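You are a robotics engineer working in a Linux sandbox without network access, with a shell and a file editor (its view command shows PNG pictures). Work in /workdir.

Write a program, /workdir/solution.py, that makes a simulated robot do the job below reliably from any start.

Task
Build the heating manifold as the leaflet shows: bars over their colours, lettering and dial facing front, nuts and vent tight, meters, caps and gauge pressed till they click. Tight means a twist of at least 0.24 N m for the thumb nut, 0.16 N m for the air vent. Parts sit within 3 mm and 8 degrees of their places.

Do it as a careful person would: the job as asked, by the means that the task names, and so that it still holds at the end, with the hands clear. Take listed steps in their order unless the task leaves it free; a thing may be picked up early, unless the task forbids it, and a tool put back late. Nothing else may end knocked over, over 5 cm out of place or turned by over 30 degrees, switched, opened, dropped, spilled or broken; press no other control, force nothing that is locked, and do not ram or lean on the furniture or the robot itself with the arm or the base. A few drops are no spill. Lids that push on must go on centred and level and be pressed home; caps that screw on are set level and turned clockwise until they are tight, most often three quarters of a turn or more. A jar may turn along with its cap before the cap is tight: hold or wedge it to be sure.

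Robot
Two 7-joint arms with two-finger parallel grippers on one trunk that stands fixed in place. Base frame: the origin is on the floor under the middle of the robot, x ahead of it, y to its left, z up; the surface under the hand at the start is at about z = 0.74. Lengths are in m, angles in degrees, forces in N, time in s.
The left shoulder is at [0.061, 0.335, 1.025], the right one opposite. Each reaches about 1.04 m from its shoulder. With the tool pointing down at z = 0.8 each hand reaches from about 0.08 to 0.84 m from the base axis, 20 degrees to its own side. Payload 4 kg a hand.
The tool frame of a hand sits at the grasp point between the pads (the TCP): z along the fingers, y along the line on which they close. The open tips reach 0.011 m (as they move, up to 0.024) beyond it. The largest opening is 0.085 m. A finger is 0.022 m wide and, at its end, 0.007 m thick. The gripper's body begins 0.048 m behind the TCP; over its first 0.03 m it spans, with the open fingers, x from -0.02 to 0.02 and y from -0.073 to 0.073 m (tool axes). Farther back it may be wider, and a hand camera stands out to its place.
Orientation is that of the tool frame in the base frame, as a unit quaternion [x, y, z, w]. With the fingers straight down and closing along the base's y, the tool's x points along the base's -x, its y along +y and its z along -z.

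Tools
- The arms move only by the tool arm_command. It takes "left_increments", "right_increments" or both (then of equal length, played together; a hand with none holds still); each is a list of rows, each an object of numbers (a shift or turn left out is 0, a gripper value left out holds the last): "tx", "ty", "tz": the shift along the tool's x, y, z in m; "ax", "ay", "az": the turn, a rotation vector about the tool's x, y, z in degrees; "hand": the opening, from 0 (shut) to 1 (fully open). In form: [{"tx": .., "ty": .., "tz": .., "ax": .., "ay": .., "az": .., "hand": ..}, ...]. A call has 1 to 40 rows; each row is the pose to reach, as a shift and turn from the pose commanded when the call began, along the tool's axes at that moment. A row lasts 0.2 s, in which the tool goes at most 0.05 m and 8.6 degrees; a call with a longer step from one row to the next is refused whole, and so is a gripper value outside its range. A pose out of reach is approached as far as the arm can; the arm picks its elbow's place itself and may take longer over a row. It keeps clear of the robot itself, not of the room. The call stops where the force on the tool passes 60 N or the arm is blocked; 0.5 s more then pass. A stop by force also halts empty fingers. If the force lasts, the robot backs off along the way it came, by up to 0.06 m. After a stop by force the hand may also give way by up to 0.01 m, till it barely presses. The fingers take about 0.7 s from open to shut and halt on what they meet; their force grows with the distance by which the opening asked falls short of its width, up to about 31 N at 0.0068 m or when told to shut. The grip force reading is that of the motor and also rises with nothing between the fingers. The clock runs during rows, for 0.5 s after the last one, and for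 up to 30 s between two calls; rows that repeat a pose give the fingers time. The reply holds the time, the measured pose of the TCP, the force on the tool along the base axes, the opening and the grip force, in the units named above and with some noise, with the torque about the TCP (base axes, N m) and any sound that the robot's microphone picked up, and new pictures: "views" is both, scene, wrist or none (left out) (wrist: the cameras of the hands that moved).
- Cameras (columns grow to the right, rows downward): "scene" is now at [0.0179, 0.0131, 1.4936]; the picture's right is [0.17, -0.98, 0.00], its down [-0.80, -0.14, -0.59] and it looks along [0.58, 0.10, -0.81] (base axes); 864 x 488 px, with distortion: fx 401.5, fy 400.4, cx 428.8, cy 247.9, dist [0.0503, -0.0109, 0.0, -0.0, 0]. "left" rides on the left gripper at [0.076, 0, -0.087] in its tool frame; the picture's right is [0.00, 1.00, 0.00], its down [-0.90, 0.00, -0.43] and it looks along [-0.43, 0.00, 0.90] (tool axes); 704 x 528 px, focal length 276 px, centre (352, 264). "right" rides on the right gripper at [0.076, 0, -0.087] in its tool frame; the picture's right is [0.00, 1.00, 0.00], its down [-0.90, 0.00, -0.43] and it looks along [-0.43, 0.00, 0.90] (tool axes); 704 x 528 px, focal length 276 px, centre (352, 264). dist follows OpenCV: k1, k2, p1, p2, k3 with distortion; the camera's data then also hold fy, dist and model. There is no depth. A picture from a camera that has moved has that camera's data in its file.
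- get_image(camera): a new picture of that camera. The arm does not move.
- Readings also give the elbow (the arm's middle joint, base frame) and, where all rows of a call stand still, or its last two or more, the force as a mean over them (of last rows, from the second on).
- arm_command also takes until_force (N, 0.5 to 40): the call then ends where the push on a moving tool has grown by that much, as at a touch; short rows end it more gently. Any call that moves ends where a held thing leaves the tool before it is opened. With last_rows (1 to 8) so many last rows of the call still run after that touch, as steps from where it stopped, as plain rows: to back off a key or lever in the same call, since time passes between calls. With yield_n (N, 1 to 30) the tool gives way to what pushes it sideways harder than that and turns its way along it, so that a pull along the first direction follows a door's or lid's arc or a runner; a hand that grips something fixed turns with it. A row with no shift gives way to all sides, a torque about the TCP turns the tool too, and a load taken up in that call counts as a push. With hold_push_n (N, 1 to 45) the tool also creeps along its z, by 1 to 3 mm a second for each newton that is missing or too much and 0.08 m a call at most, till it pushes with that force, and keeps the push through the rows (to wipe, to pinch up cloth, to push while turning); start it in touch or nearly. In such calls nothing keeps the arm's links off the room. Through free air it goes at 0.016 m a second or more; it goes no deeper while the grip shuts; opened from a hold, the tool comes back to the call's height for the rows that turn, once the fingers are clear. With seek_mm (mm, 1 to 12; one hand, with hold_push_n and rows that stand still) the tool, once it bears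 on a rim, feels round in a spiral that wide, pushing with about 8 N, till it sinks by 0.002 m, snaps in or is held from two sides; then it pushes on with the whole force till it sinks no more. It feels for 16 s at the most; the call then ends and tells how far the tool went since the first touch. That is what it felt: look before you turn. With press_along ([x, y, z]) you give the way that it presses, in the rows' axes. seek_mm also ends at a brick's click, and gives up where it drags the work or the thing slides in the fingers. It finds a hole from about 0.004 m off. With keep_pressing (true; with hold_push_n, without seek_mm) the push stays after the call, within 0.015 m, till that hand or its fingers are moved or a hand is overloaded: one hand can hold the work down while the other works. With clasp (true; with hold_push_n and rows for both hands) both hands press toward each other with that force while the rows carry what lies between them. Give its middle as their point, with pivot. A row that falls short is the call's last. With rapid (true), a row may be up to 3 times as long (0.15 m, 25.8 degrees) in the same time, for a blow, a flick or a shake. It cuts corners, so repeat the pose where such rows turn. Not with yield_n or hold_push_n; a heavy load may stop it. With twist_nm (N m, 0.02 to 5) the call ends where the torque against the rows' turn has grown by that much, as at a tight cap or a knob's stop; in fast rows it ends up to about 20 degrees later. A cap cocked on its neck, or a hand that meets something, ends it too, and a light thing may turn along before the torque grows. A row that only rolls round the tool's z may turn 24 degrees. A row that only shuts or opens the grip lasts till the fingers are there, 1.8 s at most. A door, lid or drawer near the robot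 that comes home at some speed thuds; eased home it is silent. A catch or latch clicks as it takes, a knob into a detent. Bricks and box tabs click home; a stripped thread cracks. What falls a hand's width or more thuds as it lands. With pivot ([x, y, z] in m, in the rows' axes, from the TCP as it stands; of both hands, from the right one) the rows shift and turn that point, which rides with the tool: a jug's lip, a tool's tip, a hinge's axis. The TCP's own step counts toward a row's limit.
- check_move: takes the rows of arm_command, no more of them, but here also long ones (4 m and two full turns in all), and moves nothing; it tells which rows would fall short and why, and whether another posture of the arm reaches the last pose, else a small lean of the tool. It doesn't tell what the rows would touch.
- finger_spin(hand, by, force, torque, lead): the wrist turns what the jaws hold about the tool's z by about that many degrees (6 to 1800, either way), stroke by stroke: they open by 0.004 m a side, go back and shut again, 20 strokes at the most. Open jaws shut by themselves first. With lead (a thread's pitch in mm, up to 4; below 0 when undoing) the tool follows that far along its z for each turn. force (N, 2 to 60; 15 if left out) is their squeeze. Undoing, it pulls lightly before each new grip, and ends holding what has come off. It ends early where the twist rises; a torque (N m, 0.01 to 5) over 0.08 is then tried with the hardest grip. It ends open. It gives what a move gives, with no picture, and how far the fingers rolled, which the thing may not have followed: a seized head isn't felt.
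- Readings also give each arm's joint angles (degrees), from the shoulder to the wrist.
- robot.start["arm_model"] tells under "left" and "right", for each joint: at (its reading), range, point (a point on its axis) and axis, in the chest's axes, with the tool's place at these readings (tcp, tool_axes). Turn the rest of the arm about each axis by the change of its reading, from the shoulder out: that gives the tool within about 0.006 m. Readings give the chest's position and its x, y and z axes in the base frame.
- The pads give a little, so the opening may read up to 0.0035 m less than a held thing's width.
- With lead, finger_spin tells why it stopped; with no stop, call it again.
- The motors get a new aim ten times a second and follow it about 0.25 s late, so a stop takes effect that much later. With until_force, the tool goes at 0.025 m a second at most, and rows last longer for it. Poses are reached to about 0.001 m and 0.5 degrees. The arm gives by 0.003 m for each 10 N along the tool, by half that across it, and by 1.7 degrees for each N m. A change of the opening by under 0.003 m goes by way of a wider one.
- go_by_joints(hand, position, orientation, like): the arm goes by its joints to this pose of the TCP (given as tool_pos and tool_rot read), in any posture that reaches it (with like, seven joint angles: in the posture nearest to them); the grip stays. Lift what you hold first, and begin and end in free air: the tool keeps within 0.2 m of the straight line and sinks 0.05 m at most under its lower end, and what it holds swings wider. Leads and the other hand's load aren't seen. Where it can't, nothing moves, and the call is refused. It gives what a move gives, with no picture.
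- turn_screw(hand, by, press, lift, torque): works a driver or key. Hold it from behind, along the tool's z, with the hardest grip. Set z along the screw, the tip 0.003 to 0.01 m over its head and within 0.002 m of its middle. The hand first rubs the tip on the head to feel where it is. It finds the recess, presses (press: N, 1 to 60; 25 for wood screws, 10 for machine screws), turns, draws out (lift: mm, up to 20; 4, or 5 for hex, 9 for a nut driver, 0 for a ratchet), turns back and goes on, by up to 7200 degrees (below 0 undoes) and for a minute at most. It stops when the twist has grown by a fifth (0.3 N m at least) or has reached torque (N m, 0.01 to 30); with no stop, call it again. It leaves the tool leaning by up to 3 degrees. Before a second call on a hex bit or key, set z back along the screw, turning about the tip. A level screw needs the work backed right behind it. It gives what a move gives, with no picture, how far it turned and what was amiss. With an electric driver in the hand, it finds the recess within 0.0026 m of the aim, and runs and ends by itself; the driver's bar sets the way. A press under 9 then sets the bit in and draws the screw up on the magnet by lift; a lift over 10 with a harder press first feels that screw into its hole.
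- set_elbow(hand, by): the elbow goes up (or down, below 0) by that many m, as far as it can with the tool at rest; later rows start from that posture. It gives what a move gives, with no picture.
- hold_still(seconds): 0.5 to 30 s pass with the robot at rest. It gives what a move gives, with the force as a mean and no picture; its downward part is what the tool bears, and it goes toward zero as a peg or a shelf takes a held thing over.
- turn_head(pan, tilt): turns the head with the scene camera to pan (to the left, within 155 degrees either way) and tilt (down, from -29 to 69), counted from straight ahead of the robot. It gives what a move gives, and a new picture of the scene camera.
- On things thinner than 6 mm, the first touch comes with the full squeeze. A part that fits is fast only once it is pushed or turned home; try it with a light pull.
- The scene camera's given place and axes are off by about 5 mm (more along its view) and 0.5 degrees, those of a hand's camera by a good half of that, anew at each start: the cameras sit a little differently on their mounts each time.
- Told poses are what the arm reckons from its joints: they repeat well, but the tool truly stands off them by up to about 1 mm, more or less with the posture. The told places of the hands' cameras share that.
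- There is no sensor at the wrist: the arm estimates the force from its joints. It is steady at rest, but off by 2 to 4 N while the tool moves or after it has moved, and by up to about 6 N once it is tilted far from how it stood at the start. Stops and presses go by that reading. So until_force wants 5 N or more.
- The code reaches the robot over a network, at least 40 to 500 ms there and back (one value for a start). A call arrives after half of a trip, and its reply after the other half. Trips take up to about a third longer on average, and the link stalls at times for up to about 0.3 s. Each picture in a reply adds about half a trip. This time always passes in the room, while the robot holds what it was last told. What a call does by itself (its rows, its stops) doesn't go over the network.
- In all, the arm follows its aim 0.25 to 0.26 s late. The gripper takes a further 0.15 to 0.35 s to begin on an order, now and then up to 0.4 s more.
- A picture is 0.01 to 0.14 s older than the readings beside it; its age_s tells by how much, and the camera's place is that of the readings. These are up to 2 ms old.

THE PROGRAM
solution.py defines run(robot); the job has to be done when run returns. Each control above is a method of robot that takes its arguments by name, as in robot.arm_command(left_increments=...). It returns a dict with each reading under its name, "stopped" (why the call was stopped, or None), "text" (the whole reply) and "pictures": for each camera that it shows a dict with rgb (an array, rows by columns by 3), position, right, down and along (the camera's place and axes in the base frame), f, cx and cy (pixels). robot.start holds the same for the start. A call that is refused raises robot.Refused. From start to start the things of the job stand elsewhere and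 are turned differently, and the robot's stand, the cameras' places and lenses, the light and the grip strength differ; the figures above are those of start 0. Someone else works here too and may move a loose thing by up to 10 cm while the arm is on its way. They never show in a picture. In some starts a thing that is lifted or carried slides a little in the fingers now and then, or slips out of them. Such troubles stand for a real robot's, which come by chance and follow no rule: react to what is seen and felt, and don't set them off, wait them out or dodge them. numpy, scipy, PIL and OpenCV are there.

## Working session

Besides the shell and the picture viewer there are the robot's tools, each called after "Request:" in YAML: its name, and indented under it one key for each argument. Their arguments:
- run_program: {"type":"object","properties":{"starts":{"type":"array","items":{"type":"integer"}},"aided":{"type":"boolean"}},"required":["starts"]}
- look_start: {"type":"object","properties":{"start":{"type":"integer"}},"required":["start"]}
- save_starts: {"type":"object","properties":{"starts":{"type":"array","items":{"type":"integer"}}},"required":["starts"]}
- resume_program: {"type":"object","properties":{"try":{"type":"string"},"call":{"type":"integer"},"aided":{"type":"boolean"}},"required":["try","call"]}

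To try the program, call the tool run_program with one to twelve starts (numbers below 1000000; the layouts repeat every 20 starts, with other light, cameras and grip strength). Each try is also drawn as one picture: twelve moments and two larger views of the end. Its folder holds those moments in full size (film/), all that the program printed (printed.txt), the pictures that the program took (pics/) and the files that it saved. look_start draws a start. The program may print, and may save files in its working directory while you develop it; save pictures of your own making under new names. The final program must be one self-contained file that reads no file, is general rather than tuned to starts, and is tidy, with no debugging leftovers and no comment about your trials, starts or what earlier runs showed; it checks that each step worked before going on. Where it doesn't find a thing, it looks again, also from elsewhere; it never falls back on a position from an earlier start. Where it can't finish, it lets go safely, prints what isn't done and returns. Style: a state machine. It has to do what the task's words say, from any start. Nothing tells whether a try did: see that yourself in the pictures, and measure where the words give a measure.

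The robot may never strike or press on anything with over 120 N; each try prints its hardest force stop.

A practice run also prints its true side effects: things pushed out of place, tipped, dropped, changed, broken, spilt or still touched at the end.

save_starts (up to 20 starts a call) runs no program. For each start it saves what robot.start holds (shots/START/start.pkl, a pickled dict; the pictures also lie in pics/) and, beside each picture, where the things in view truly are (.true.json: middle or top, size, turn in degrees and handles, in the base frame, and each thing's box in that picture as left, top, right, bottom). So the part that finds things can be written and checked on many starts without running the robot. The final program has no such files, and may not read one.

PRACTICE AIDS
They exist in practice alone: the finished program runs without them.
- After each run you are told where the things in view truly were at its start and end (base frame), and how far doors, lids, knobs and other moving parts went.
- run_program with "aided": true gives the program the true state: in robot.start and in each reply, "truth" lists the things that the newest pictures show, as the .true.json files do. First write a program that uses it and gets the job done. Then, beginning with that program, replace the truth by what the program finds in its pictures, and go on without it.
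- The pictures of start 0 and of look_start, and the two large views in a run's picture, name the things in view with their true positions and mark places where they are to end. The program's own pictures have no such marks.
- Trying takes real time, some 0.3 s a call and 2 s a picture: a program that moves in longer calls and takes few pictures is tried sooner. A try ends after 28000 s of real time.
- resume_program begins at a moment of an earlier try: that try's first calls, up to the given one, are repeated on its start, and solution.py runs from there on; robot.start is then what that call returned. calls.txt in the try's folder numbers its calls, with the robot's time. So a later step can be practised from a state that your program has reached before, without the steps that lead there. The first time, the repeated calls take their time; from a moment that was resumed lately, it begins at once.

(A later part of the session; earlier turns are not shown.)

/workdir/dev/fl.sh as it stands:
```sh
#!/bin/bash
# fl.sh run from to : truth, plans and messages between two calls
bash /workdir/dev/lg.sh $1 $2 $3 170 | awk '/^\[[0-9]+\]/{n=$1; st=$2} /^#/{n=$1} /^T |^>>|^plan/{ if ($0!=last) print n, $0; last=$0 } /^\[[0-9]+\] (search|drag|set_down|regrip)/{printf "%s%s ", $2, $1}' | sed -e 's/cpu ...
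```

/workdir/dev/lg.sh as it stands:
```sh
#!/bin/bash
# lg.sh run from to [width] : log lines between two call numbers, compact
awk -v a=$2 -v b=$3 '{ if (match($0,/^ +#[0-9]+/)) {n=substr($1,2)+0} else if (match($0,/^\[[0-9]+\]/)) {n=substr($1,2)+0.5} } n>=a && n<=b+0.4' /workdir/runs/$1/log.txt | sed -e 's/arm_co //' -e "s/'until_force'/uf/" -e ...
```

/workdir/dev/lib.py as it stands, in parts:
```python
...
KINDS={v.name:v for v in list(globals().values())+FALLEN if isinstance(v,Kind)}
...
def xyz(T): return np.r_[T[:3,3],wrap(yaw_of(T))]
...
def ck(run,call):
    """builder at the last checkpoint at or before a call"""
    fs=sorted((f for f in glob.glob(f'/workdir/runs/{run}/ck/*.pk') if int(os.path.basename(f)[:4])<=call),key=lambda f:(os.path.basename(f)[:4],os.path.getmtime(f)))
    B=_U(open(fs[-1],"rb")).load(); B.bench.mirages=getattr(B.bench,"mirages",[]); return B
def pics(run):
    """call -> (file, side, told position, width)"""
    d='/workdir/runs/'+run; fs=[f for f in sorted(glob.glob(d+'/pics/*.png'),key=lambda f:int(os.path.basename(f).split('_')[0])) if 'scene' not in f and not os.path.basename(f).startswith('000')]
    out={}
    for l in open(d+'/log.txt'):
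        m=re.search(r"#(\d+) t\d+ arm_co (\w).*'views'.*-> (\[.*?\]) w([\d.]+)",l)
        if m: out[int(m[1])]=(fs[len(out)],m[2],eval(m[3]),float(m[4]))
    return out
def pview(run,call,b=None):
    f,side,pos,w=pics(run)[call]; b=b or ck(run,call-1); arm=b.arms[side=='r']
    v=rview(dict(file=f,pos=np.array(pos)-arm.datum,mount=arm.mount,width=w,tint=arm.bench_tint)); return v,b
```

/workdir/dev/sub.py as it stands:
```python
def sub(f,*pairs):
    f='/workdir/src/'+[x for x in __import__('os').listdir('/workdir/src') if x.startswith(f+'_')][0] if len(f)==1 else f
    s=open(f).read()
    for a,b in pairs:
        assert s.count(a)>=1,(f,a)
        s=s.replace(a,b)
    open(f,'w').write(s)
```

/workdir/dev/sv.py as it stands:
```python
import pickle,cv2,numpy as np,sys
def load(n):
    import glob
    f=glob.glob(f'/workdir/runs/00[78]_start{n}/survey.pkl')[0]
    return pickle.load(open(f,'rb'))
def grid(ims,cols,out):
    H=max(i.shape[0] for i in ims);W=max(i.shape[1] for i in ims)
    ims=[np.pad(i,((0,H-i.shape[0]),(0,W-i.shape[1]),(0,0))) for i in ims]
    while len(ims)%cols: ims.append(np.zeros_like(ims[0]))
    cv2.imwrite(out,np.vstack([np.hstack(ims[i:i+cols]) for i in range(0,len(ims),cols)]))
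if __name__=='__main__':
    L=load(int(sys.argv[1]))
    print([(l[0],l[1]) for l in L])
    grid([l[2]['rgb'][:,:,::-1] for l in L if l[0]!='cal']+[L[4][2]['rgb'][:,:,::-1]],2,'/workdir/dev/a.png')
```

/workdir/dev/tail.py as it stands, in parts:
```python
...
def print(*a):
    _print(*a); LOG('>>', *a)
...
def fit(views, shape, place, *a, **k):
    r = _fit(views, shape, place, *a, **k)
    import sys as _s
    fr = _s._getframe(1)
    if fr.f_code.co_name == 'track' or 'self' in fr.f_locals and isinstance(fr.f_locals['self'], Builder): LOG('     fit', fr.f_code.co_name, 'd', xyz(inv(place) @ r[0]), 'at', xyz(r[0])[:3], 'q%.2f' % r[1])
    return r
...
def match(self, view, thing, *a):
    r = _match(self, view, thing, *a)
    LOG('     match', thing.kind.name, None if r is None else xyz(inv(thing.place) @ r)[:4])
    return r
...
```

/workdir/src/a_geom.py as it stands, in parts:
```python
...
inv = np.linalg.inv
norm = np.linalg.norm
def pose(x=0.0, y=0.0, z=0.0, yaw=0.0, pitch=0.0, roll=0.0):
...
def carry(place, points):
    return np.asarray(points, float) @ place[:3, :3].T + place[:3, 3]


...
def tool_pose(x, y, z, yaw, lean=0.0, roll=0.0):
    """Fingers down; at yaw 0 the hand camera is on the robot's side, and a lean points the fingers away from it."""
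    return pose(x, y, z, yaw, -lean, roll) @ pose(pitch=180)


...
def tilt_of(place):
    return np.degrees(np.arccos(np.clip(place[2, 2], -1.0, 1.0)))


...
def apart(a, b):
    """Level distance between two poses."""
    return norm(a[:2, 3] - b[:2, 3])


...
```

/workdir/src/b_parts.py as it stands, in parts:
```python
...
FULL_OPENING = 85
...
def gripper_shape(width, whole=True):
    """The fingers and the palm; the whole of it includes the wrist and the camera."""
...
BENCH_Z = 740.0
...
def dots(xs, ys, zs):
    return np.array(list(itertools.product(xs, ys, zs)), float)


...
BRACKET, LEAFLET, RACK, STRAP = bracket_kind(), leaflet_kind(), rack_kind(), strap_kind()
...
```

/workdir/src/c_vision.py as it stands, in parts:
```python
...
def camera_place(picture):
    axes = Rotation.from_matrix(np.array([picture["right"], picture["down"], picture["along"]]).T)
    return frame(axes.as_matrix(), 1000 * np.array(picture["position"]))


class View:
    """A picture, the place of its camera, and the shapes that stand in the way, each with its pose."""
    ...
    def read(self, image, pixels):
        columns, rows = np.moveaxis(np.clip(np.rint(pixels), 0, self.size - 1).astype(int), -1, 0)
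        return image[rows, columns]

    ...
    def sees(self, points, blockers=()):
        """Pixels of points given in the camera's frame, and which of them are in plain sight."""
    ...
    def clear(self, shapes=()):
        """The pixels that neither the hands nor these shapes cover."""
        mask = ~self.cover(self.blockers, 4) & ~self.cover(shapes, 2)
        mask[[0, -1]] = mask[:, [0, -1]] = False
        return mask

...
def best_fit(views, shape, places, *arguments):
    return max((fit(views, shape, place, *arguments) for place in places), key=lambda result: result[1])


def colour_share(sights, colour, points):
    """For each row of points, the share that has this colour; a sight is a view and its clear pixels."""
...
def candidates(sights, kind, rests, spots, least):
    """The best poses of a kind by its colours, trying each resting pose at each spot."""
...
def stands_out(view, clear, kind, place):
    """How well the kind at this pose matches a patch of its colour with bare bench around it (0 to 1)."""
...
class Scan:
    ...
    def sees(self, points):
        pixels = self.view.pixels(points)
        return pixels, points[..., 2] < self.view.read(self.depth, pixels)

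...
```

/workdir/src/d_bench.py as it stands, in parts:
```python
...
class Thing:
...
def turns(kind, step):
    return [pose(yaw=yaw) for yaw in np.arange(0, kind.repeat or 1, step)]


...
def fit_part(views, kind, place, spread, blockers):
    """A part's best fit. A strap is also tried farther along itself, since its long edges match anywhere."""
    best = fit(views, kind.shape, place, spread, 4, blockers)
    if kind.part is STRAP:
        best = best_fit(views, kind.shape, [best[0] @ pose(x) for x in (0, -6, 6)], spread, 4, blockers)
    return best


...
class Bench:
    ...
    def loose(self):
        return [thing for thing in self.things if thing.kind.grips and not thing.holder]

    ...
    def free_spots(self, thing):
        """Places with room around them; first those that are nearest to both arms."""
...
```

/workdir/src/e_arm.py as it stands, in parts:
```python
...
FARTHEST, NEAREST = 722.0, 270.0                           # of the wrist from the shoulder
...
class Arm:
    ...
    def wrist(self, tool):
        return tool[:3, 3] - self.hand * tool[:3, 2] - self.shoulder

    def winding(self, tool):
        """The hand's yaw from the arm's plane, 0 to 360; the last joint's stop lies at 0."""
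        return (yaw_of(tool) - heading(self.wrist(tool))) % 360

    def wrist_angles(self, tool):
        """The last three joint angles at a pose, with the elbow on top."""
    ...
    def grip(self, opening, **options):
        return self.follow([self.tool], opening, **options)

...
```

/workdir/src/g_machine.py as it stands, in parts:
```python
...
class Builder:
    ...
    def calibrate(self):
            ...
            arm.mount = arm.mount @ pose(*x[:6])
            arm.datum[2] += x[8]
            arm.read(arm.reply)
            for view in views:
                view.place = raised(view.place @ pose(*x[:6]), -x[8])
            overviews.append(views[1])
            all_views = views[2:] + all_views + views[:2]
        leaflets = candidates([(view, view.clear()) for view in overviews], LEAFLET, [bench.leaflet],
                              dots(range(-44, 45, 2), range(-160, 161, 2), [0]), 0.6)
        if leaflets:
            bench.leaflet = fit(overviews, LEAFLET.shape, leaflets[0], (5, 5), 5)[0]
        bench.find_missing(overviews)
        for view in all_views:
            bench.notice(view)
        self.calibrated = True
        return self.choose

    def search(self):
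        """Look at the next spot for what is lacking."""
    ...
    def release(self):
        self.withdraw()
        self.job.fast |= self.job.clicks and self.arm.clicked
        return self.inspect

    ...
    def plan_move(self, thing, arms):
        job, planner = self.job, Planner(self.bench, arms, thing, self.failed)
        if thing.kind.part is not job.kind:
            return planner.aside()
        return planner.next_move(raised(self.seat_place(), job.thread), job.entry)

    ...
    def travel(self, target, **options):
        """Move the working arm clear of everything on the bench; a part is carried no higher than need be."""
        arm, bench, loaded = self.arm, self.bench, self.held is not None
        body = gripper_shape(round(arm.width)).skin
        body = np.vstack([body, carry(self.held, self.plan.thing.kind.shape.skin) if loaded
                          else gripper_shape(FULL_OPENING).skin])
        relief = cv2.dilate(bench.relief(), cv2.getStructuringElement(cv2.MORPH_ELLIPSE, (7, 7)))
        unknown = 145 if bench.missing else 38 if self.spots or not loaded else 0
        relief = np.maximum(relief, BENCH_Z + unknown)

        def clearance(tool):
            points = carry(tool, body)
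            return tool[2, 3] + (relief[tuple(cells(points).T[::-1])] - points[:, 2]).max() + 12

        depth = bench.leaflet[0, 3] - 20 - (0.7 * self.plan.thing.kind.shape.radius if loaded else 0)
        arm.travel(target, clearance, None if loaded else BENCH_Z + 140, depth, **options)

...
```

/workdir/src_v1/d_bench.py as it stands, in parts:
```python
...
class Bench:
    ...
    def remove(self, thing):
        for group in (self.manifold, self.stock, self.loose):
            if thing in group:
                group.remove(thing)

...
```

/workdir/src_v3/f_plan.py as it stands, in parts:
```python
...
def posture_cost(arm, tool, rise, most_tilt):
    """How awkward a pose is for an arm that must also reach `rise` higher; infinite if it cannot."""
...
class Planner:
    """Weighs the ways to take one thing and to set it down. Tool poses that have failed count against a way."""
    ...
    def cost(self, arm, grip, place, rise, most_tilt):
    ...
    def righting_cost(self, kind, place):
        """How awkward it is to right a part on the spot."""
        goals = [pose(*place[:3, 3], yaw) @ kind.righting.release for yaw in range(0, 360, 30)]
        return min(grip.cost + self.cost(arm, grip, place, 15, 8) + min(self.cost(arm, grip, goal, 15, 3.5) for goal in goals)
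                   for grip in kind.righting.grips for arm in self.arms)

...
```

```bash
cd /workdir; for r in runs/02[346]*; do grep -h -A1 -m1 "lacking" $r/log.txt | sed -e 's/.*leaflet/leaflet/' -e 's/datum.*//' | tr '\n' ' '; echo; done | awk '{print $2,$3,$5,$6}' | tr -d '[],' | sort -n | awk '{printf "%s,%s/%s,%s  ",$1,$2,$3,$4}'; cat > dev/t37.py <<'EOF'
"""survey on the first head pictures"""
exec(open('/workdir/dev/lib.py').read())
for d in sorted(glob.glob('/workdir/runs/02[1346]*')):
    fs=sorted(f for f in glob.glob(d+'/pics/*_scene.png') if not f.endswith('000_scene.png'))
    if not fs: continue
    m=re.search(r'leaflet \[(.*?)\]',open(d+'/log.txt').read())
    if not m: continue
    f=fs[0]; p=json.load(open(f[:-3]+'json')); p['rgb']=cv2.imread(f)[:,:,::-1].copy()
    view=View(p,camera_place(p),[(gripper_shape(85),tool_pose(350,s*400,1070,180)) for s in (1,-1)])
    sights, area = [(view, view.clear())], (range(200, 1000, 6), range(-750, 750, 6), [BENCH_Z])
    L=candidates(sights, LEAFLET, [pose()], dots(*area), 0.7)
    sc=lambda pl:np.mean([colour_share(sights,c,carry(pl,pts)[None])[0] for c,pts in LEAFLET.paint])
    print(d.split('/')[-1],m[1],[(pl[:2,3].round().tolist(),round(float(sc(pl)),2),round(float(fit([view],LEAFLET.shape,pl,(8,8),12)[1]),2)) for pl in L[:3]])
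EOF
python dev/t37.py | cut -c1-170
```

```text
784.7,13.8/408.6,131.6  785.0,57.3/579.4,68.1  785.2,-92.0/495.7,-114.7  785.5,-93.3/495.4,-115.3  785.5,12.8/407.5,131.6  785.7,12.9/407.6,131.5  785.8,57.2/517.7,76.2  786.8,47.1/571.9,59.5  789.6,58.3/576.7,61.8  790.0,58.6/576.8,62.0  790.9,40.5/595.9,45.3  790.9,58.2/577.0,62.3  791.6,37.5/547.8,48.2  791.6,40.6/595.5,44.7  792.1,39.2/548.4,48.9  792.2,37.0/615.0,55.9  793.2,39.6/548.7,48.8  794.4,58.2/572.0,40.2  794.5,40.0/615.9,56.8  794.6,39.6/556.8,49.7  794.8,57.9/572.0,40.2  795.5,38.9/556.3,49.2  797.5,-46.6/491.4,-34.8  831.3,30.8/450.0,114.7  831.8,64.4/449.5,114.6  835.6,-42.8/585.2,-35.0  835.6,13.5/609.1,8.1  835.6,57.9/591.5,57.0  836.2,-34.4/586.1,-34.9  836.2,-92.9/570.8,-75.3  836.2,-93.8/570.3,-75.8  836.3,57.7/591.6,56.9  838.4,-4.2/479.0,27.9  839.1,-3.2/479.6,28.0  839.1,-52.4/630.6,-45.2  847.1,7.8/646.3,-7.2  021_start15 794.9, 45.6 [([791.0, 45.0], 0.99, 0.69)]
021_start8 841.0, -3.4 [([842.0, -93.0], 0.78, 0.54)]
023_start200 794.5, 40.0 [([788.0, 36.0], 0.99, 0.82)]
023_start202 836.2, -93.8 [([830.0, -108.0], 0.81, 0.69)]
023_start203 784.7, 13.8 [([797.0, 6.0], 1.0, 0.69)]
023_start206 790.9, 58.2 [([797.0, 54.0], 1.0, 0.8)]
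023_start207 831.8, 64.4 [([812.0, -54.0], 0.78, 0.65)]
023_start208 838.4, -4.2 [([848.0, -102.0], 0.77, 0.58)]
023_start209 791.6, 37.5 [([794.0, 42.0], 0.88, 0.91)]
023_start211 786.8, 47.1 [([786.0, 36.0], 0.96, 0.9)]
023_start212 836.2, -34.4 [([842.0, -48.0], 1.0, 0.9)]
023_start214 790.9, 40.5 [([782.0, 42.0], 0.9, 0.96)]
023_start215 795.5, 38.9 [([788.0, 57.0], 0.93, 0.63)]
023_start219 785.2, -92.0 [([773.0, -150.0], 0.84, 0.37)]
024_start300 792.2, 37.0 [([800.0, 27.0], 1.0, 0.86)]
024_start301 836.3, 57.7 [([818.0, -72.0], 0.85, 0.54)]
024_start302 836.2, -92.9 [([824.0, -108.0], 0.85, 0.69)]
024_start303 785.7, 12.9 [([792.0, 16.0], 1.0, 0.95)]
024_start304 797.5, -46.6 [([786.0, -52.0], 0.81, 0.75)]
024_start305 794.4, 58.2 [([794.0, 60.0], 0.95, 0.96)]
024_start306 789.6, 58.3 [([800.0, 66.0], 1.0, 0.76)]
024_start307 831.3, 30.8 [([848.0, -120.0], 0.78, 0.47)]
024_start308 839.1, -3.2 [([848.0, -111.0], 0.82, 0.46)]
024_start309 792.1, 39.2 [([794.0, 36.0], 0.92, 0.87)]
024_start310 839.1, -52.4 [([848.0, -84.0], 0.75, 0.6)]
024_start313 835.6, 13.5 [([842.0, 0.0], 0.9, 0.7)]
026_start114 791.6, 40.6 [([776.0, 42.0], 0.9, 0.91)]
026_start116 847.1, 7.8 [([848.0, 21.0], 1.0, 0.8)]
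026_start118 785.8, 57.2 [([792.0, 68.0], 0.96, 0.96)]
026_start119 785.5, -93.3 [([788.0, -162.0], 0.88, 0.48)]
026_start12 835.6, -42.8 [([827.0, -48.0], 0.82, 0.77)]
026_start215 794.6, 39.6 [([788.0, 51.0], 0.99, 0.68)]
026_start217 785.0, 57.3 [([494.0, 0.0], 0.85, 0.53)]
026_start301 835.6, 57.9 [([818.0, -72.0], 0.85, 0.54)]
026_start303 785.5, 12.8 [([792.0, 16.0], 1.0, 0.95)]
026_start305 794.8, 57.9 [([794.0, 63.0], 0.95, 0.96)]
026_start306 790.0, 58.6 [([803.0, 66.0], 1.0, 0.78)]
026_start309 793.2, 39.6 [([794.0, 36.0], 0.92, 0.87)]
```

View /workdir/runs/026_start217/pics/008_scene.png

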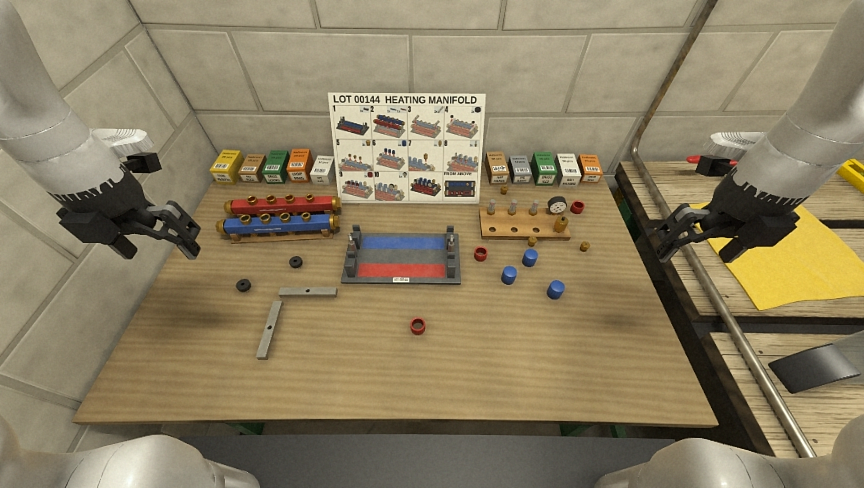

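```bash
cd /workdir; cat > dev/t37.py <<'EOF'
"""survey on the first head pictures"""
exec(open('/workdir/dev/lib.py').read())
for d in sorted(glob.glob('/workdir/runs/0[12]*'))[::-1]:
    fs=sorted(f for f in glob.glob(d+'/pics/*_scene.png') if not f.endswith('000_scene.png'))
    if not fs or not os.path.exists(d+'/log.txt'): continue
    m=re.search(r'leaflet \[(.*?)\]',open(d+'/log.txt').read())
    if not m: continue
    f=fs[0]; p=json.load(open(f[:-3]+'json')); p['rgb']=cv2.imread(f)[:,:,::-1].copy()
    view=View(p,camera_place(p),[(gripper_shape(85),tool_pose(350,s*400,1070,180)) for s in (1,-1)])
    sights, spots = [(view, view.clear())], dots(range(200, 1000, 6), range(-750, 750, 6), [BENCH_Z])
    Br=candidates(sights, BRACKET, turns(BRACKET, 5), spots, 0.65)
    if not Br: print(d,'no bracket'); continue
    L=candidates(sights, LEAFLET, [pose()], spots[spots[:,0]>Br[0][0,3]+80], 0.6)
    if not L: print(d,'none'); continue
    fits=sorted((fit([view],LEAFLET.shape,L[0]@pose(0,y),(10,20),16) for y in range(-200,201,25)),key=lambda r:-r[1])
    t=np.array(eval('['+m[1]+']')); pl,q=fits[0]
    second=next((round(float(r[1]),2) for r in fits if apart(r[0],pl)>20),None)
    print(d.split('/')[-1].replace('start',''),(L[0][:2,3]-t).round().astype(int).tolist(),(pl[:2,3]-t).round().astype(int).tolist(),'%.2f'%q,second,end=' | ')
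EOF
timeout 550 python dev/t37.py
```

```text
026_309 [1, -4] [6, 1] 0.88 0.58 | 026_306 [13, 7] [14, 7] 0.82 0.64 | 026_305 [-1, 5] [4, 5] 0.96 0.65 | 026_303 [6, 3] [9, 2] 0.95 0.65 | 026_301 [-18, -130] [-8, 3] 0.92 0.7 | 026_217 [-9, -45] [-3, 3] 0.86 0.67 | 026_215 [-7, 11] [-10, 9] 0.68 0.58 | 026_12 [-9, -5] [-9, 11] 0.78 0.64 | 026_119 [2, -69] [6, -2] 0.86 0.57 | 026_118 [6, 11] [9, 10] 0.96 0.67 | 026_116 [1, 13] [2, 14] 0.80 0.59 | 026_114 [-16, 1] [-12, 3] 0.91 0.66 | 024_313 [6, -14] [12, -6] 0.70 0.57 | 024_310 [9, -32] [7, -17] 0.69 0.59 | 024_309 [2, -3] [7, 1] 0.88 0.59 | 024_308 [9, -108] [13, -3] 0.70 0.64 | 024_307 [17, -151] [16, 33] 0.91 0.62 | 024_306 [10, 8] [13, 7] 0.82 0.61 | 024_305 [0, 2] [5, 4] 0.96 0.64 | 024_304 [-12, -5] [-13, 8] 0.84 0.62 | 024_303 [6, 3] [8, 2] 0.95 0.67 | 024_302 [-12, -15] [-9, 15] 0.78 0.69 | 024_301 [-18, -130] [-9, 3] 0.93 0.7 | 024_300 [8, -10] [11, -9] 0.87 0.63 | 023_219 [-12, -58] [-20, 13] 0.60 0.51 | 023_215 [-8, 18] [-11, 19] 0.63 0.58 | 023_214 [-9, 2] [-4, 3] 0.96 0.67 | 023_212 [6, -14] [7, -9] 0.90 0.66 | 023_211 [-1, -11] [0, -9] 0.91 0.6 | 023_209 [2, 4] [5, 10] 0.91 0.61 | 023_208 [10, -98] [13, 6] 0.91 0.62 | 023_207 [-20, -118] [-13, -4] 0.76 0.63 | 023_206 [6, -4] [12, 0] 0.80 0.63 | 023_203 [12, -8] [14, -5] 0.69 0.62 | 023_202 [-6, -14] [0, 15] 0.76 0.69 | 023_200 [-6, -4] [-7, -4] 0.81 0.62 | 022_217 [-3, -15] [-3, 4] 0.85 0.67 | 021_8 [1, -90] [0, 9] 0.72 0.61 | 021_15 [-4, -1] [-2, 0] 0.69 0.6 | 018_9 [-18, -10] [-20, -5] 0.77 0.69 | 018_6 [-14, -6] [-16, -5] 0.79 0.67 | 018_5 [7, -4] [8, -4] 0.97 0.69 | 018_119 [-4, -29] [6, 41] 0.92 0.64 | 018_118 [4, 6] [10, 10] 0.96 0.63 | 018_116 [1, 10] [3, 13] 0.74 0.65 | 018_113 [-5, -56] [2, 1] 0.81 0.68 | 018_11 [-2, 16] [2, 15] 0.87 0.61 | 014_114 [-15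, 1] [-11, 3] 0.91 0.66 | 014_112 [-14, 2] [-10, 8] 0.90 0.64 | 014_110 [12, -14] [14, 3] 0.80 0.6 | 014_107 [-7, -63] [-7, 49] 0.74 0.61 | 014_105 [-1, -5] [-4, -2] 0.78 0.68 | 014_104 [5, 2] [11, 14] 0.79 0.54 | 014_103 [14, -7] [14, -5] 0.79 0.56 | 014_102 [-6, -16] [-8, 1] 0.81 0.69 | 014_101 [4, -37] [8, 27] 0.93 0.66 | 014_100 [-7, 17] [-4, 15] 0.87 0.65 | 013_6 [-14, -8] [-16, -4] 0.78 0.65 | 013_11 [-2, 16] [2, 15] 0.87 0.61 | Traceback (most recent call last):
  File "/workdir/dev/t37.py", line 18, in <module>
    print(d.split('/')[-1].replace('start',''),(L[0][:2,3]-t).round().astype(int).tolist(),(pl[:2,3]-t).round().astype(int).tolist(),'%.2f'%q,second,end=' | ')
                                                ~~~~~~~~~~^~
ValueError: operands could not be broadcast together with shapes (2,) (5,) 
```

```bash
cd /workdir; cat > /tmp/e3.py <<'EOF'
import sys; sys.path.insert(0,'/workdir/dev')
from sub import sub
sub('g',('''            sights, area = [(view, view.clear())], (range(200, 1000, 6), range(-750, 750, 6), [BENCH_Z])
            leaflets = candidates(sights, LEAFLET, [pose()], dots(*area), 0.7)
            brackets = candidates(sights, BRACKET, turns(BRACKET, 5), dots(*area), 0.65)
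            if leaflets and brackets:
                self.bench.leaflet, self.bench.bracket.place = leaflets[0], brackets[0]
                return self.calibrate
''','''            sights, spots = [(view, view.clear())], dots(range(200, 1000, 6), range(-750, 750, 6), [BENCH_Z])
            for bracket in candidates(sights, BRACKET, turns(BRACKET, 5), spots, 0.65):
                for leaflet in candidates(sights, LEAFLET, [pose()], spots[spots[:, 0] > bracket[0, 3] + 80], 0.6):
                    seeds = [leaflet @ pose(0, y) for y in range(-200, 201, 25)]
                    self.bench.leaflet = best_fit([view], LEAFLET.shape, seeds, (10, 20), 16)[0]
                    self.bench.bracket.place = bracket
                    return self.calibrate
'''),
('''dots(range(-44, 45, 2), range(-160, 161, 2), [0]), 0.6)''','''dots(range(-36, 37, 2), range(-20, 21, 2), [0]), 0.6)'''),
('''        body = gripper_shape(round(arm.width)).skin
        body = np.vstack([body, carry(self.held, self.plan.thing.kind.shape.skin) if loaded
                          else gripper_shape(FULL_OPENING).skin])
''','''        load = gripper_shape(FULL_OPENING).skin
        if loaded:
            load = np.vstack([carry(pose(pitch=swing) @ self.held, self.plan.thing.kind.shape.skin) for swing in (-7, 7)])
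        body = np.vstack([gripper_shape(round(arm.width)).skin, load])
'''),
('''a part is carried no higher than need be."""''','''a part is carried low, with room to swing."""'''))
EOF
python /tmp/e3.py; grep -n "clamp strap.*,  *1[78][0-9]\]" runs/0*/log.txt | awk -F: '{print $1}' | uniq -c; bash dev/fl.sh 026_start114 55 110 | head -50;  bash dev/fl.sh 026_start118 60 130 | head -60
```

```text
      6 runs/021_start8/log.txt
      8 runs/024_start305/log.txt
      5 runs/026_start114/log.txt
     20 runs/026_start118/log.txt
[55] T blue bar [578,3,837,158,0]
[56] T blue bar [578,3,820,157,0]
#57 T blue bar [579,3,794,157,0]
[62] plan left strap [490,279,740,78,0] 259 lean 0 RELAY strap[350,-90,740,-60,0] 
#63 plan left strap [492,278,740,78,0] 258 lean 0 RELAY strap[350,-90,740,-60,0] 
#67 T clamp strap [491,279,769,-12,0]
set_down[68] [68] T clamp strap [351,-90,772,-150,0]
#69 T clamp strap [350,-91,757,-150,0]
#70 T clamp strap [351,-90,748,-150,0]
[75] plan right strap [350,-90,740,-60,0] 300 lean -10  
#77 plan right strap [350,-90,740,119,0] 300 lean -10  
#81 T clamp strap [351,-90,770,-150,0]
[82] T clamp strap [522,-49,748,87,180]
#84 >> HOOK drop strap 1 [583,-36,866]
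#84 >> strap 1: slip
search[87] [88] plan right strap upside down [592,-53,740,176,0] 236 lean -15 RELAY strap upside down[592,-53,740,176,0] 
#90 >> strap 1: the strap upside down is not where it was
#90 plan right strap upside down [592,-53,740,176,0] 236 lean -15 RELAY strap upside down[592,-53,740,176,0] 
search[90] [91] plan left strap upside down [522,-49,740,-2,0] 177 lean -10 RELAY strap upside down[350,-90,740,-60,0] 
#94 >> strap 1: the strap upside down is not where it was
#94 plan left strap upside down [522,-49,740,-2,0] 177 lean -10 RELAY strap upside down[350,-90,740,-60,0] 
[94] plan right strap [521,-48,740,177,0] 177 lean -20  
#97 plan right strap [522,-48,740,-3,0] 177 lean -20  
#101 T clamp strap [522,-48,771,87,180]
[102] T clamp strap [709,-3,862,158,180]
[103] T clamp strap [711,-3,847,158,179]
#104 T clamp strap [711,-3,820,158,180]
#60 >> HOOK drop strap 1 [635,120,874]
#60 >> strap 1: slip
search[63] [64] plan left strap upside down [585,192,740,13,0] 104 lean 0 RELAY strap upside down[585,192,740,13,0] 
#65 >> strap 1: the strap upside down is not where it was
#65 plan left strap upside down [585,192,740,13,0] 104 lean 0 RELAY strap upside down[585,192,740,13,0] 
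[65] plan left strap [585,189,740,14,0] 119 lean 0 RELAY strap[585,189,740,14,0] 
#66 >> strap 1: the strap is not where it was
#66 plan left strap [585,189,740,14,0] 119 lean 0 RELAY strap[585,189,740,14,0] 
[66] plan left strap upside down [584,192,740,14,0] 104 lean 0 RELAY strap upside down[584,192,740,14,0] 
#67 >> strap 1: the strap upside down is not where it was
#67 plan left strap upside down [584,192,740,14,0] 104 lean 0 RELAY strap upside down[584,192,740,14,0] 
[67] plan left strap [585,189,740,13,0] 119 lean 0 RELAY strap[585,189,740,13,0] 
#68 >> strap 1: the strap is not where it was
#68 plan left strap [585,189,740,13,0] 119 lean 0 RELAY strap[585,189,740,13,0] 
[68] plan left strap upside down [585,192,740,14,0] 104 lean 0 RELAY strap upside down[585,192,740,14,0] 
drag[69] #73 T clamp strap [604,224,748,105,180]
[78] plan left strap upside down [605,227,740,14,0] 194 lean 10 RELAY strap upside down[350,230,740,-30,0] 
#79 plan left strap upside down [603,225,740,14,0] 195 lean 10 RELAY strap upside down[350,230,740,-30,0] 
#83 T clamp strap [603,226,770,105,180]
set_down[84] [84] T clamp strap [349,229,774,60,180]
#85 T clamp strap [349,230,756,60,180]
#86 T clamp strap [350,230,748,60,180]
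[91] plan right strap upside down [350,230,740,-30,0] 150 lean 10 RELAY strap upside down[350,-270,740,0,0] 
#93 plan right strap upside down [350,230,740,-29,0] 150 lean 10 RELAY strap upside down[350,-270,740,0,0] 
#97 T clamp strap [350,230,770,60,180]
set_down[98] [98] T clamp strap [348,-271,772,90,180]
#99 T clamp strap [350,-269,757,90,179]
#100 T clamp strap [349,-270,748,90,180]
[105] plan right strap upside down [350,-270,740,0,0] 180 lean 10 RELAY strap upside down[350,230,740,0,0] 
#106 plan right strap upside down [350,-270,740,-0,0] 180 lean 10 RELAY strap upside down[350,230,740,0,0] 
#110 T clamp strap [349,-270,770,90,180]
set_down[111] [111] T clamp strap [348,230,770,90,180]
[118] plan right strap upside down [350,230,740,0,0] 180 lean 10 RELAY strap upside down[350,-270,740,0,0] 
#119 plan right strap upside down [349,230,740,-0,0] 180 lean 10 RELAY strap upside down[350,-270,740,0,0] 
set_down[124] [124] T clamp strap [351,-270,773,90,180]
```

```bash
cd /workdir; cat dev/crop.py; python dev/crop.py 400 026_114:94:522,-49,748:85 026_114:97:522,-49,748:85 026_114:88:522,-49,748:85 026_118:65:585,190,748:85 026_118:66:585,190,748:85 026_118:93:350,230,748:85 026_114:63:491,279,748:85 026_114:77:350,-90,748:85
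```

```text
"""crop.py size  run:call:x,y,z[:r] ... -> /tmp/a.png, with the known loose things drawn"""
exec(open('/workdir/dev/lib.py').read())
ims=[]; S=int(sys.argv[1])
for a in sys.argv[2:]:
    run,k,at,*r=a.split(':'); run=run if 'start' in run else run.replace('_','_start'); P=pics(run)
    k=min([c for c in P if c>=int(k)] or [max(P)]); at=eval(at); v,B=pview(run,k); px=v.project(np.array(at,float)); r=int(float((r or [60])[0])*v.scale(pose(*at)))
    im=cv2.resize(cv2.getRectSubPix(v.rgb[:,:,::-1].copy(),(2*r,2*r),tuple(map(float,px))),(S,S),interpolation=cv2.INTER_CUBIC)
    for t in ck(run,k).bench.things:
        if t.kind.grips and t.holder in (None,t) and t.kind.shape.drawn:
            for u in (v.outline(t.kind.shape,inv(v.place)@t.place)[1][::2]-px)*S/(2*r)+S/2: cv2.circle(im,tuple(np.round(u*16).astype(int)),8,(0,255,0),-1,cv2.LINE_AA,4)
    cv2.putText(im,f'{run[9:]}:{k}',(2,12),0,0.45,(0,255,255),1); ims.append(im)
n=1500//S
while len(ims)>n and len(ims)%n: ims.append(ims[0]*0)
cv2.imwrite('/tmp/a.png',np.vstack([np.hstack(ims[i:i+n]) for i in range(0,len(ims),n)]))
```

View /tmp/a.png

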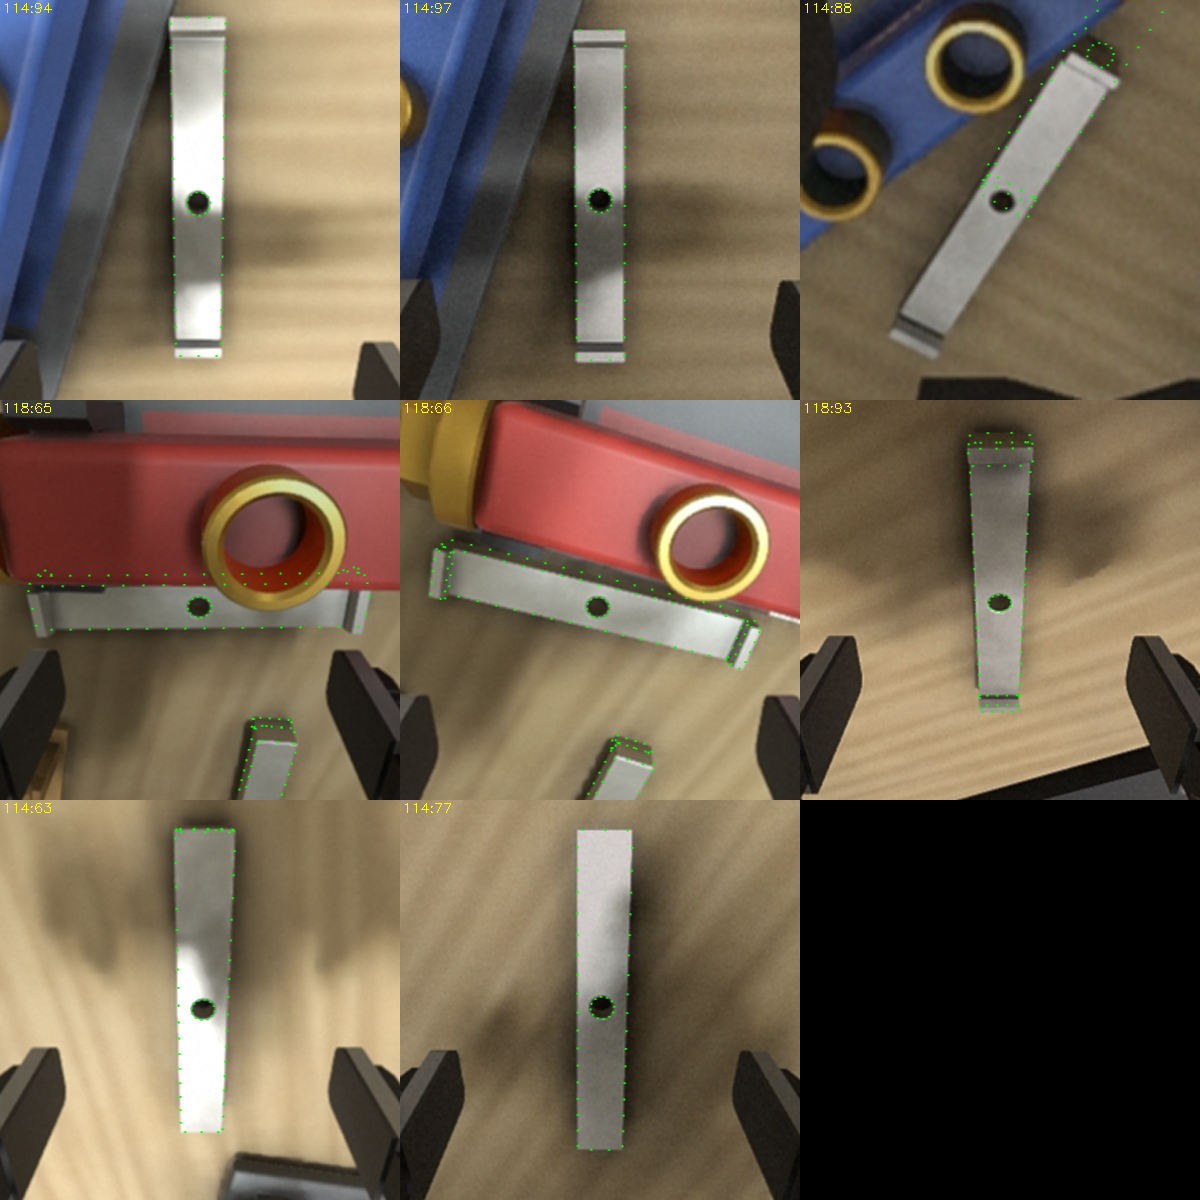

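```bash
cd /workdir; cat > /tmp/t38.py <<'EOF'
exec(open('/workdir/dev/lib.py').read())
B=ck('026_start118',91); b=B.bench
t=[t for t in b.things if 'upside' in t.kind.name][0]; P=Planner(b,B.arms,t,[]); W=t.kind.righting
print(xyz(t.place),len(W.grips),[round(g.cost) for g in W.grips])
for g in W.grips:
    hand=gripper_shape(g.opening); tool=g.place; rel=W.release@g.place
    print('lean',round(tilt_of(tool@pose(pitch=180))),'low',carry(tool,hand.corners)[:,2].min().round(1),'| release lean',round(tilt_of(rel@pose(pitch=180))),'low',carry(rel,hand.corners)[:,2].min().round(1),rel[:3,3].round(), 'cam z',carry(tool,[76,0,-87]).round(),carry(rel,[76,0,-87]).round())
for spot in b.free_spots(t):
    print(spot,[round(min(P.righting_cost(t.kind,pose(*spot,y)),999)) for y in range(0,360,30)])
    print('   grip',[round(min(min(P.cost(a,g,pose(*spot,y),15,8) for g in W.grips for a in B.arms),999)) for y in range(0,360,30)],'rel',[round(min(min(P.cost(a,g,pose(*spot,y)@W.release,15,3.5) for g in W.grips for a in B.arms),999)) for y in range(0,360,30)])
EOF
python /tmp/t38.py
```

```text
[350. 230. 740. -30.] 4 [54, 50, 54, 50]
lean 45 low 2.1 | release lean 65 low 96.9 [ -3.   0. 117.] cam z [-177.    0.   34.] [ 44.   0. 222.]
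lean 60 low -23.0 | release lean 50 low 97.4 [ -5.   0. 121.] cam z [-179.    0.    1.] [ 13.   0. 235.]
lean 45 low 2.1 | release lean 65 low 60.3 [ -3.   0. 117.] cam z [-70.   0. 142.] [108.   0.  85.]
lean 60 low 2.0 | release lean 50 low 96.2 [ -5.   0. 121.] cam z [-103.    0.  132.] [111.   0. 118.]
[350. 230. 740.] [999, 999, 999, 999, 999, 999, 999, 999, 999, 999, 999, 999]
   grip [999, 999, 21, 999, 999, 999, 1, 999, 1, 2, 999, 999] rel [0, 0, 1, 2, 999, 999, 999, 999, 2, 1, 0, 0]
[ 350. -270.  740.] [999, 999, 999, 999, 999, 999, 999, 999, 999, 999, 999, 999]
   grip [999, 999, 999, 1, 18, 14, 47, 11, 3, 17, 24, 999] rel [0, 0, 0, 1, 2, 999, 999, 999, 999, 2, 1, 0]
```

```bash
cd /workdir; cat >> /tmp/t38.py <<'EOF'
print()
for spot in ([350,230,740],[480,-300,740],[600,300,740]):
  a=B.arms[spot[1]<0]
  for g in W.grips:
    def why(tool,rise,mt):
        w=a.wrist(tool); tw,nod,sp=a.wrist_angles(tool); c=posture_cost(a,tool,rise,mt)
        return '%3.0f'%c if c<np.inf else '  W' if not 35<=a.winding(tool)<=325 else '  R' if not NEAREST<norm(w)<FARTHEST else '  n' if nod<20 else '  N' if nod>112 else '  T' if abs(tw)>100 else '  S' if abs(sp)>145 else '  A'
    print(spot,''.join(why(pose(*spot,y)@g.place,15,8) for y in range(0,360,30)),' |',''.join(why(pose(*spot,y)@W.release@g.place,15,3.5) for y in range(0,360,30)))
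print(a.hand,a.upper,a.fore, b.free_spots(t))
EOF
python /tmp/t38.py | tail -14
```

```text
[350, 230, 740]   R  R  1  1  0  0  0  0  1  2  R  R  |   W  W  S  S  R  R  R  R  S  S  W  W
[350, 230, 740]   R  A  2  2  1  0  0  0  1  2  R  R  |   W  W  S  S  R  R  R  R  S  S  W  W
[350, 230, 740]   R  R  S  S  W  W  W  W  S  S  R  R  |   0  0  1  2  R  R  R  R  2  1  0  0
[350, 230, 740]   R  S  S  W  W  W  W  W  S  S  R  R  |   0  0  1  2  R  R  R  R  2  1  0  0
[480, -300, 740]   W  R  4  1  1  0  0  0  1  1  3  R  |   W  W  W  S  S  R  R  R  S  S  S  W
[480, -300, 740]   W  R  4  1  1  R  R  R  1  1  3  R  |   W  W  S  S  S  R  R  R  S  S  S  W
[480, -300, 740]   R  R  S  S  S  W  W  W  W  S  S  R  |   N  N  1  2  3  R  W  R  4  2  1  N
[480, -300, 740]   R  R  S  S  S  W  W  W  W  S  S  R  |   0  0  1  1  3  R  W  R  4  2  1  0
[600, 300, 740]   W  T  3  1 31  R  R  R  1  2  3  T  |   W  W  N  7  S  T  R  T  S  7  R  W
[600, 300, 740]   W  T  3  2  R  R  R  R  R  2  4  T  |   W  W  6  6  9  T  T  T  8  6  6  W
[600, 300, 740]   R  T  S  6 36  W  W  W  6  6  S  T  |   R  R  N  2  4  T  W  T  4  2  R  R
[600, 300, 740]   R  T  S  7  R  W  W  W  R  7  S  T  |   R  R  1  2  4  T  W  T  3  2  1  R
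309.5000161550884 420.8252606486449 314.41846319833064 [array([350., 230., 740.]), array([ 350., -270.,  740.])]
```

```bash
cd /workdir; cat > /tmp/e4.py <<'EOF'
import sys; sys.path.insert(0,'/workdir/dev')
from sub import sub
sub('b',('''** 2 + abs(x)))''','''** 2 + abs(x - offsets[0])))'''))
sub('d',('''        for spot in spots[room > 20][np.argsort(cost[room > 20])]:
            if len(chosen) < 8 and all(norm(spot - other) > 110 for other in chosen):''','''        for spot in spots[room > 8][np.argsort(cost[room > 8])]:
            if len(chosen) < 10 and all(norm(spot - other) > 80 for other in chosen):'''),
('''range(-350, 351, 10), [BENCH_Z])''','''range(-420, 421, 10), [BENCH_Z])'''))
EOF
python /tmp/e4.py; cat dev/t24.py; cat > dev/t39.py <<'EOF'
"""can an upside-down strap be righted in each layout, from where the straps lie?"""
exec(open('/workdir/dev/lib.py').read())
K=KINDS['strap upside down']; seen=set()
for d in sorted(glob.glob('/workdir/runs/02[346]*'))[::-1]:
    run=d.split('/')[-1]; lay=int(run.split('start')[1])%20
    m=re.search(r'\[(\d+)\] approach strap 1',open(d+'/log.txt').read())
    if lay in seen or not m: continue
    seen.add(lay); B=ck(run,int(m[1])); b=B.bench; B.job=B.jobs[2]; B.failed=[]
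    t=[t for t in b.things if t.kind is STRAP][0]; t.kind=K; out=[]
    n=len(b.free_spots(t))
    for i in range(5):
        p=B.plan_move(t,B.arms)
        if not p: out.append(None); break
        if not p.result: out.append('seat'); break
        out.append(('drag' if not p.grip.width else p.result.kind.name[6:9] or 'FLIP',p.arm.side[0],p.result.place[:2,3].round().astype(int).tolist()))
        b.things.remove(t); t=Thing(p.result.kind,p.result.place if p.grip.width else p.goal); b.things.append(t)
    print(run,n,out,flush=True)
EOF
python dev/t39.py
```

```text
exec(open('/workdir/dev/lib.py').read())
import random
for run,call in (('022_start217',60),('021_start8',80)):
  B=ck(run,call); b=B.bench; rng=random.Random(1)
  for kind in FALLEN:
    out=[]
    for trial in range(3):
        rel=b.relief(); room=CELL*cv2.distanceTransform(np.uint8(rel<=BENCH_Z),cv2.DIST_L2,5)
        while True:
            at=np.array([[rng.uniform(380,720),rng.uniform(-350,350),BENCH_Z]])
            if room[tuple(cells(at).T[::-1])][0]>kind.shape.radius+10: break
        t=Thing(kind,pose(*at[0],rng.uniform(0,360))); seq=[]; t0=time.time()
        job=next(j for j in B.jobs if j.kind is kind.part)
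        seat=b.bracket.place@(job.base.seat if job.base else pose())@job.seat
        for step in range(5):
            b.things.append(t); p=Planner(b,B.arms,t,[]).next_move(seat,job.entry); b.things.remove(t)
            if not p: seq.append('NONE'); break
            if not p.result: seq.append('seat'); break
            seq.append('=' if p.result.kind is t.kind else 'R'); t=p.result
        out.append(''.join(seq)+'(%.0fs)'%(time.time()-t0))
    print(run,kind.name,out,flush=True)
026_start306 8 [('ups', 'r', [410, -220]), ('FLIP', 'l', [350, 200]), 'seat']
026_start305 10 [('ups', 'l', [350, -80]), ('FLIP', 'l', [350, -80]), 'seat']
026_start303 10 [('ups', 'r', [350, -260]), ('FLIP', 'l', [350, -50]), 'seat']
026_start119 9 [('FLIP', 'r', [350, -280]), 'seat']
026_start118 7 [('FLIP', 'l', [350, 230]), 'seat']
026_start116 10 [('ups', 'l', [420, 70]), ('FLIP', 'r', [420, 70]), 'seat']
026_start114 10 [('FLIP', 'l', [350, -90]), 'seat']
024_start313 10 [('FLIP', 'l', [360, 80]), 'seat']
024_start310 10 [('ups', 'l', [360, 90]), ('FLIP', 'r', [350, 10]), 'seat']
024_start309 10 [('ups', 'l', [350, 150]), ('FLIP', 'r', [350, 60]), 'seat']
024_start308 10 [('FLIP', 'l', [600, -120]), 'seat']
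024_start307 10 [('ups', 'l', [350, -170]), ('FLIP', 'l', [350, -170]), 'seat']
024_start304 6 [('ups', 'l', [690, 50]), ('FLIP', 'l', [350, 420]), 'seat']
024_start302 10 [('FLIP', 'r', [350, 70]), 'seat']
024_start301 10 [('FLIP', 'l', [350, -70]), 'seat']
024_start300 10 [('FLIP', 'l', [350, -180]), 'seat']
023_start215 9 [('FLIP', 'l', [350, -90]), 'seat']
023_start212 10 [('FLIP', 'r', [360, -80]), 'seat']
023_start211 10 [('ups', 'l', [350, -80]), ('FLIP', 'l', [350, -80]), 'seat']
```

```bash
cd /workdir; cat > /tmp/t40.py <<'EOF'
exec(open('/workdir/dev/lib.py').read())
def notch(view, place):
    depths = [-1.0]
    for end in (1, -1):
        points = carry(inv(view.place) @ place, dots(end * np.arange(50, 67.1, 0.5), (-5, 0, 5), [14]))
        pixels, shown = view.sees(points)
        light = view.read(view.light, pixels).reshape(-1, 3).mean(1)
        beside = np.minimum(np.maximum.accumulate(light), np.maximum.accumulate(light[::-1])[::-1])
        if shown.all(): depths.append((1 - light / beside).max())
    return depths[1:]
R=[]
for run in ['021_start8','024_start305','026_start114','026_start118']+[d.split('/')[-1] for d in sorted(glob.glob('/workdir/runs/02[346]*'))][int(sys.argv[1])::4]:
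    L=open(f'/workdir/runs/{run}/log.txt').read().split('\n'); n=0; ups=[]
    for l in L:
        m=re.match(r'\s*(?:#|\[)(\d+)',l); n=int(m[1]) if m else n
        m=re.match(r'\s+T clamp strap (\[.*\])',l)
        if m: ups.append((n,eval(m[1])))
    P=pics(run)
    for c in P:
        if not 12<c<135: continue
        try: B=ck(run,c)
        except Exception: continue
        ts=[t for t in B.bench.loose() if t.kind.part is STRAP and 'side' not in t.kind.name]
        if not ts: continue
        v=pview(run,c,B if B.calibrated else None)[0]
        for t in ts:
            tr=[u for k,u in ups if k<=c and norm(np.array(u[:2])-t.place[:2,3])<8 and u[2]<752]
            d=norm(v.place[:3,3]-t.place[:3,3])
            if not tr or d>420 or stands_out(v,v.clear(),STRAP,t.place)<0.5: continue
            up=tr[-1][4]>150
            for K in (STRAP,KINDS['strap upside down']):
                pl,q=fit_part([v],K,t.place,(3,3,0,10),[])
                nt=notch(v,pl)
                if nt: R.append((up,K is STRAP,round(d),round(float(max(nt)),2),len(nt),run,c))
pickle.dump(R,open(f'/tmp/n{sys.argv[1]}.pk','wb'))
EOF
(python /tmp/t40.py 0 & python /tmp/t40.py 1; wait); python - <<'EOF'
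import pickle,numpy as np
R=sorted(set(pickle.load(open('/tmp/n0.pk','rb'))+pickle.load(open('/tmp/n1.pk','rb'))))
for up in (False,True):
  for asup in (True,False):
    for lo,hi in ((0,220),(220,300),(300,420)):
        x=[r for r in R if r[0]==up and r[1]==asup and lo<=r[2]<hi]; v=np.array([r[3] for r in x])
        if len(v): print('upside' if up else 'upright','fit upright' if asup else 'fit upside',lo,len(v),np.quantile(v,[0,.1,.5,.9,1]).round(2), [(r[3],r[4],r[5][4:],r[6]) for r in sorted(x,key=lambda r:r[3]*(1 if up else -1))[:2]])
EOF
```

```text
upright fit upright 0 40 [0.   0.   0.01 0.02 0.14] [(0.14, 2, 'start114', 124), (0.06, 2, 'start301', 87)]
upright fit upright 220 75 [0.   0.   0.01 0.03 0.23] [(0.23, 2, 'start12', 79), (0.15, 2, 'start12', 94)]
upright fit upright 300 103 [0.   0.   0.01 0.03 0.25] [(0.25, 1, 'start8', 50), (0.19, 2, 'start12', 89)]
upright fit upside 0 40 [0.   0.   0.01 0.02 0.03] [(0.03, 1, 'start304', 74), (0.03, 2, 'start305', 52)]
upright fit upside 220 76 [0.   0.   0.02 0.04 0.23] [(0.23, 2, 'start309', 50), (0.22, 2, 'start12', 79)]
upright fit upside 300 102 [0.   0.   0.01 0.04 0.22] [(0.22, 1, 'start118', 25), (0.11, 2, 'start12', 89)]
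upside fit upright 0 4 [0.58 0.58 0.59 0.6  0.61] [(0.58, 2, 'start114', 94), (0.59, 2, 'start118', 65)]
upside fit upright 220 1 [0.35 0.35 0.35 0.35 0.35] [(0.35, 2, 'start305', 108)]
upside fit upside 0 4 [0.58 0.58 0.6  0.61 0.61] [(0.58, 2, 'start114', 94), (0.59, 2, 'start118', 67)]
upside fit upside 220 1 [0.57 0.57 0.57 0.57 0.57] [(0.57, 2, 'start305', 108)]
```

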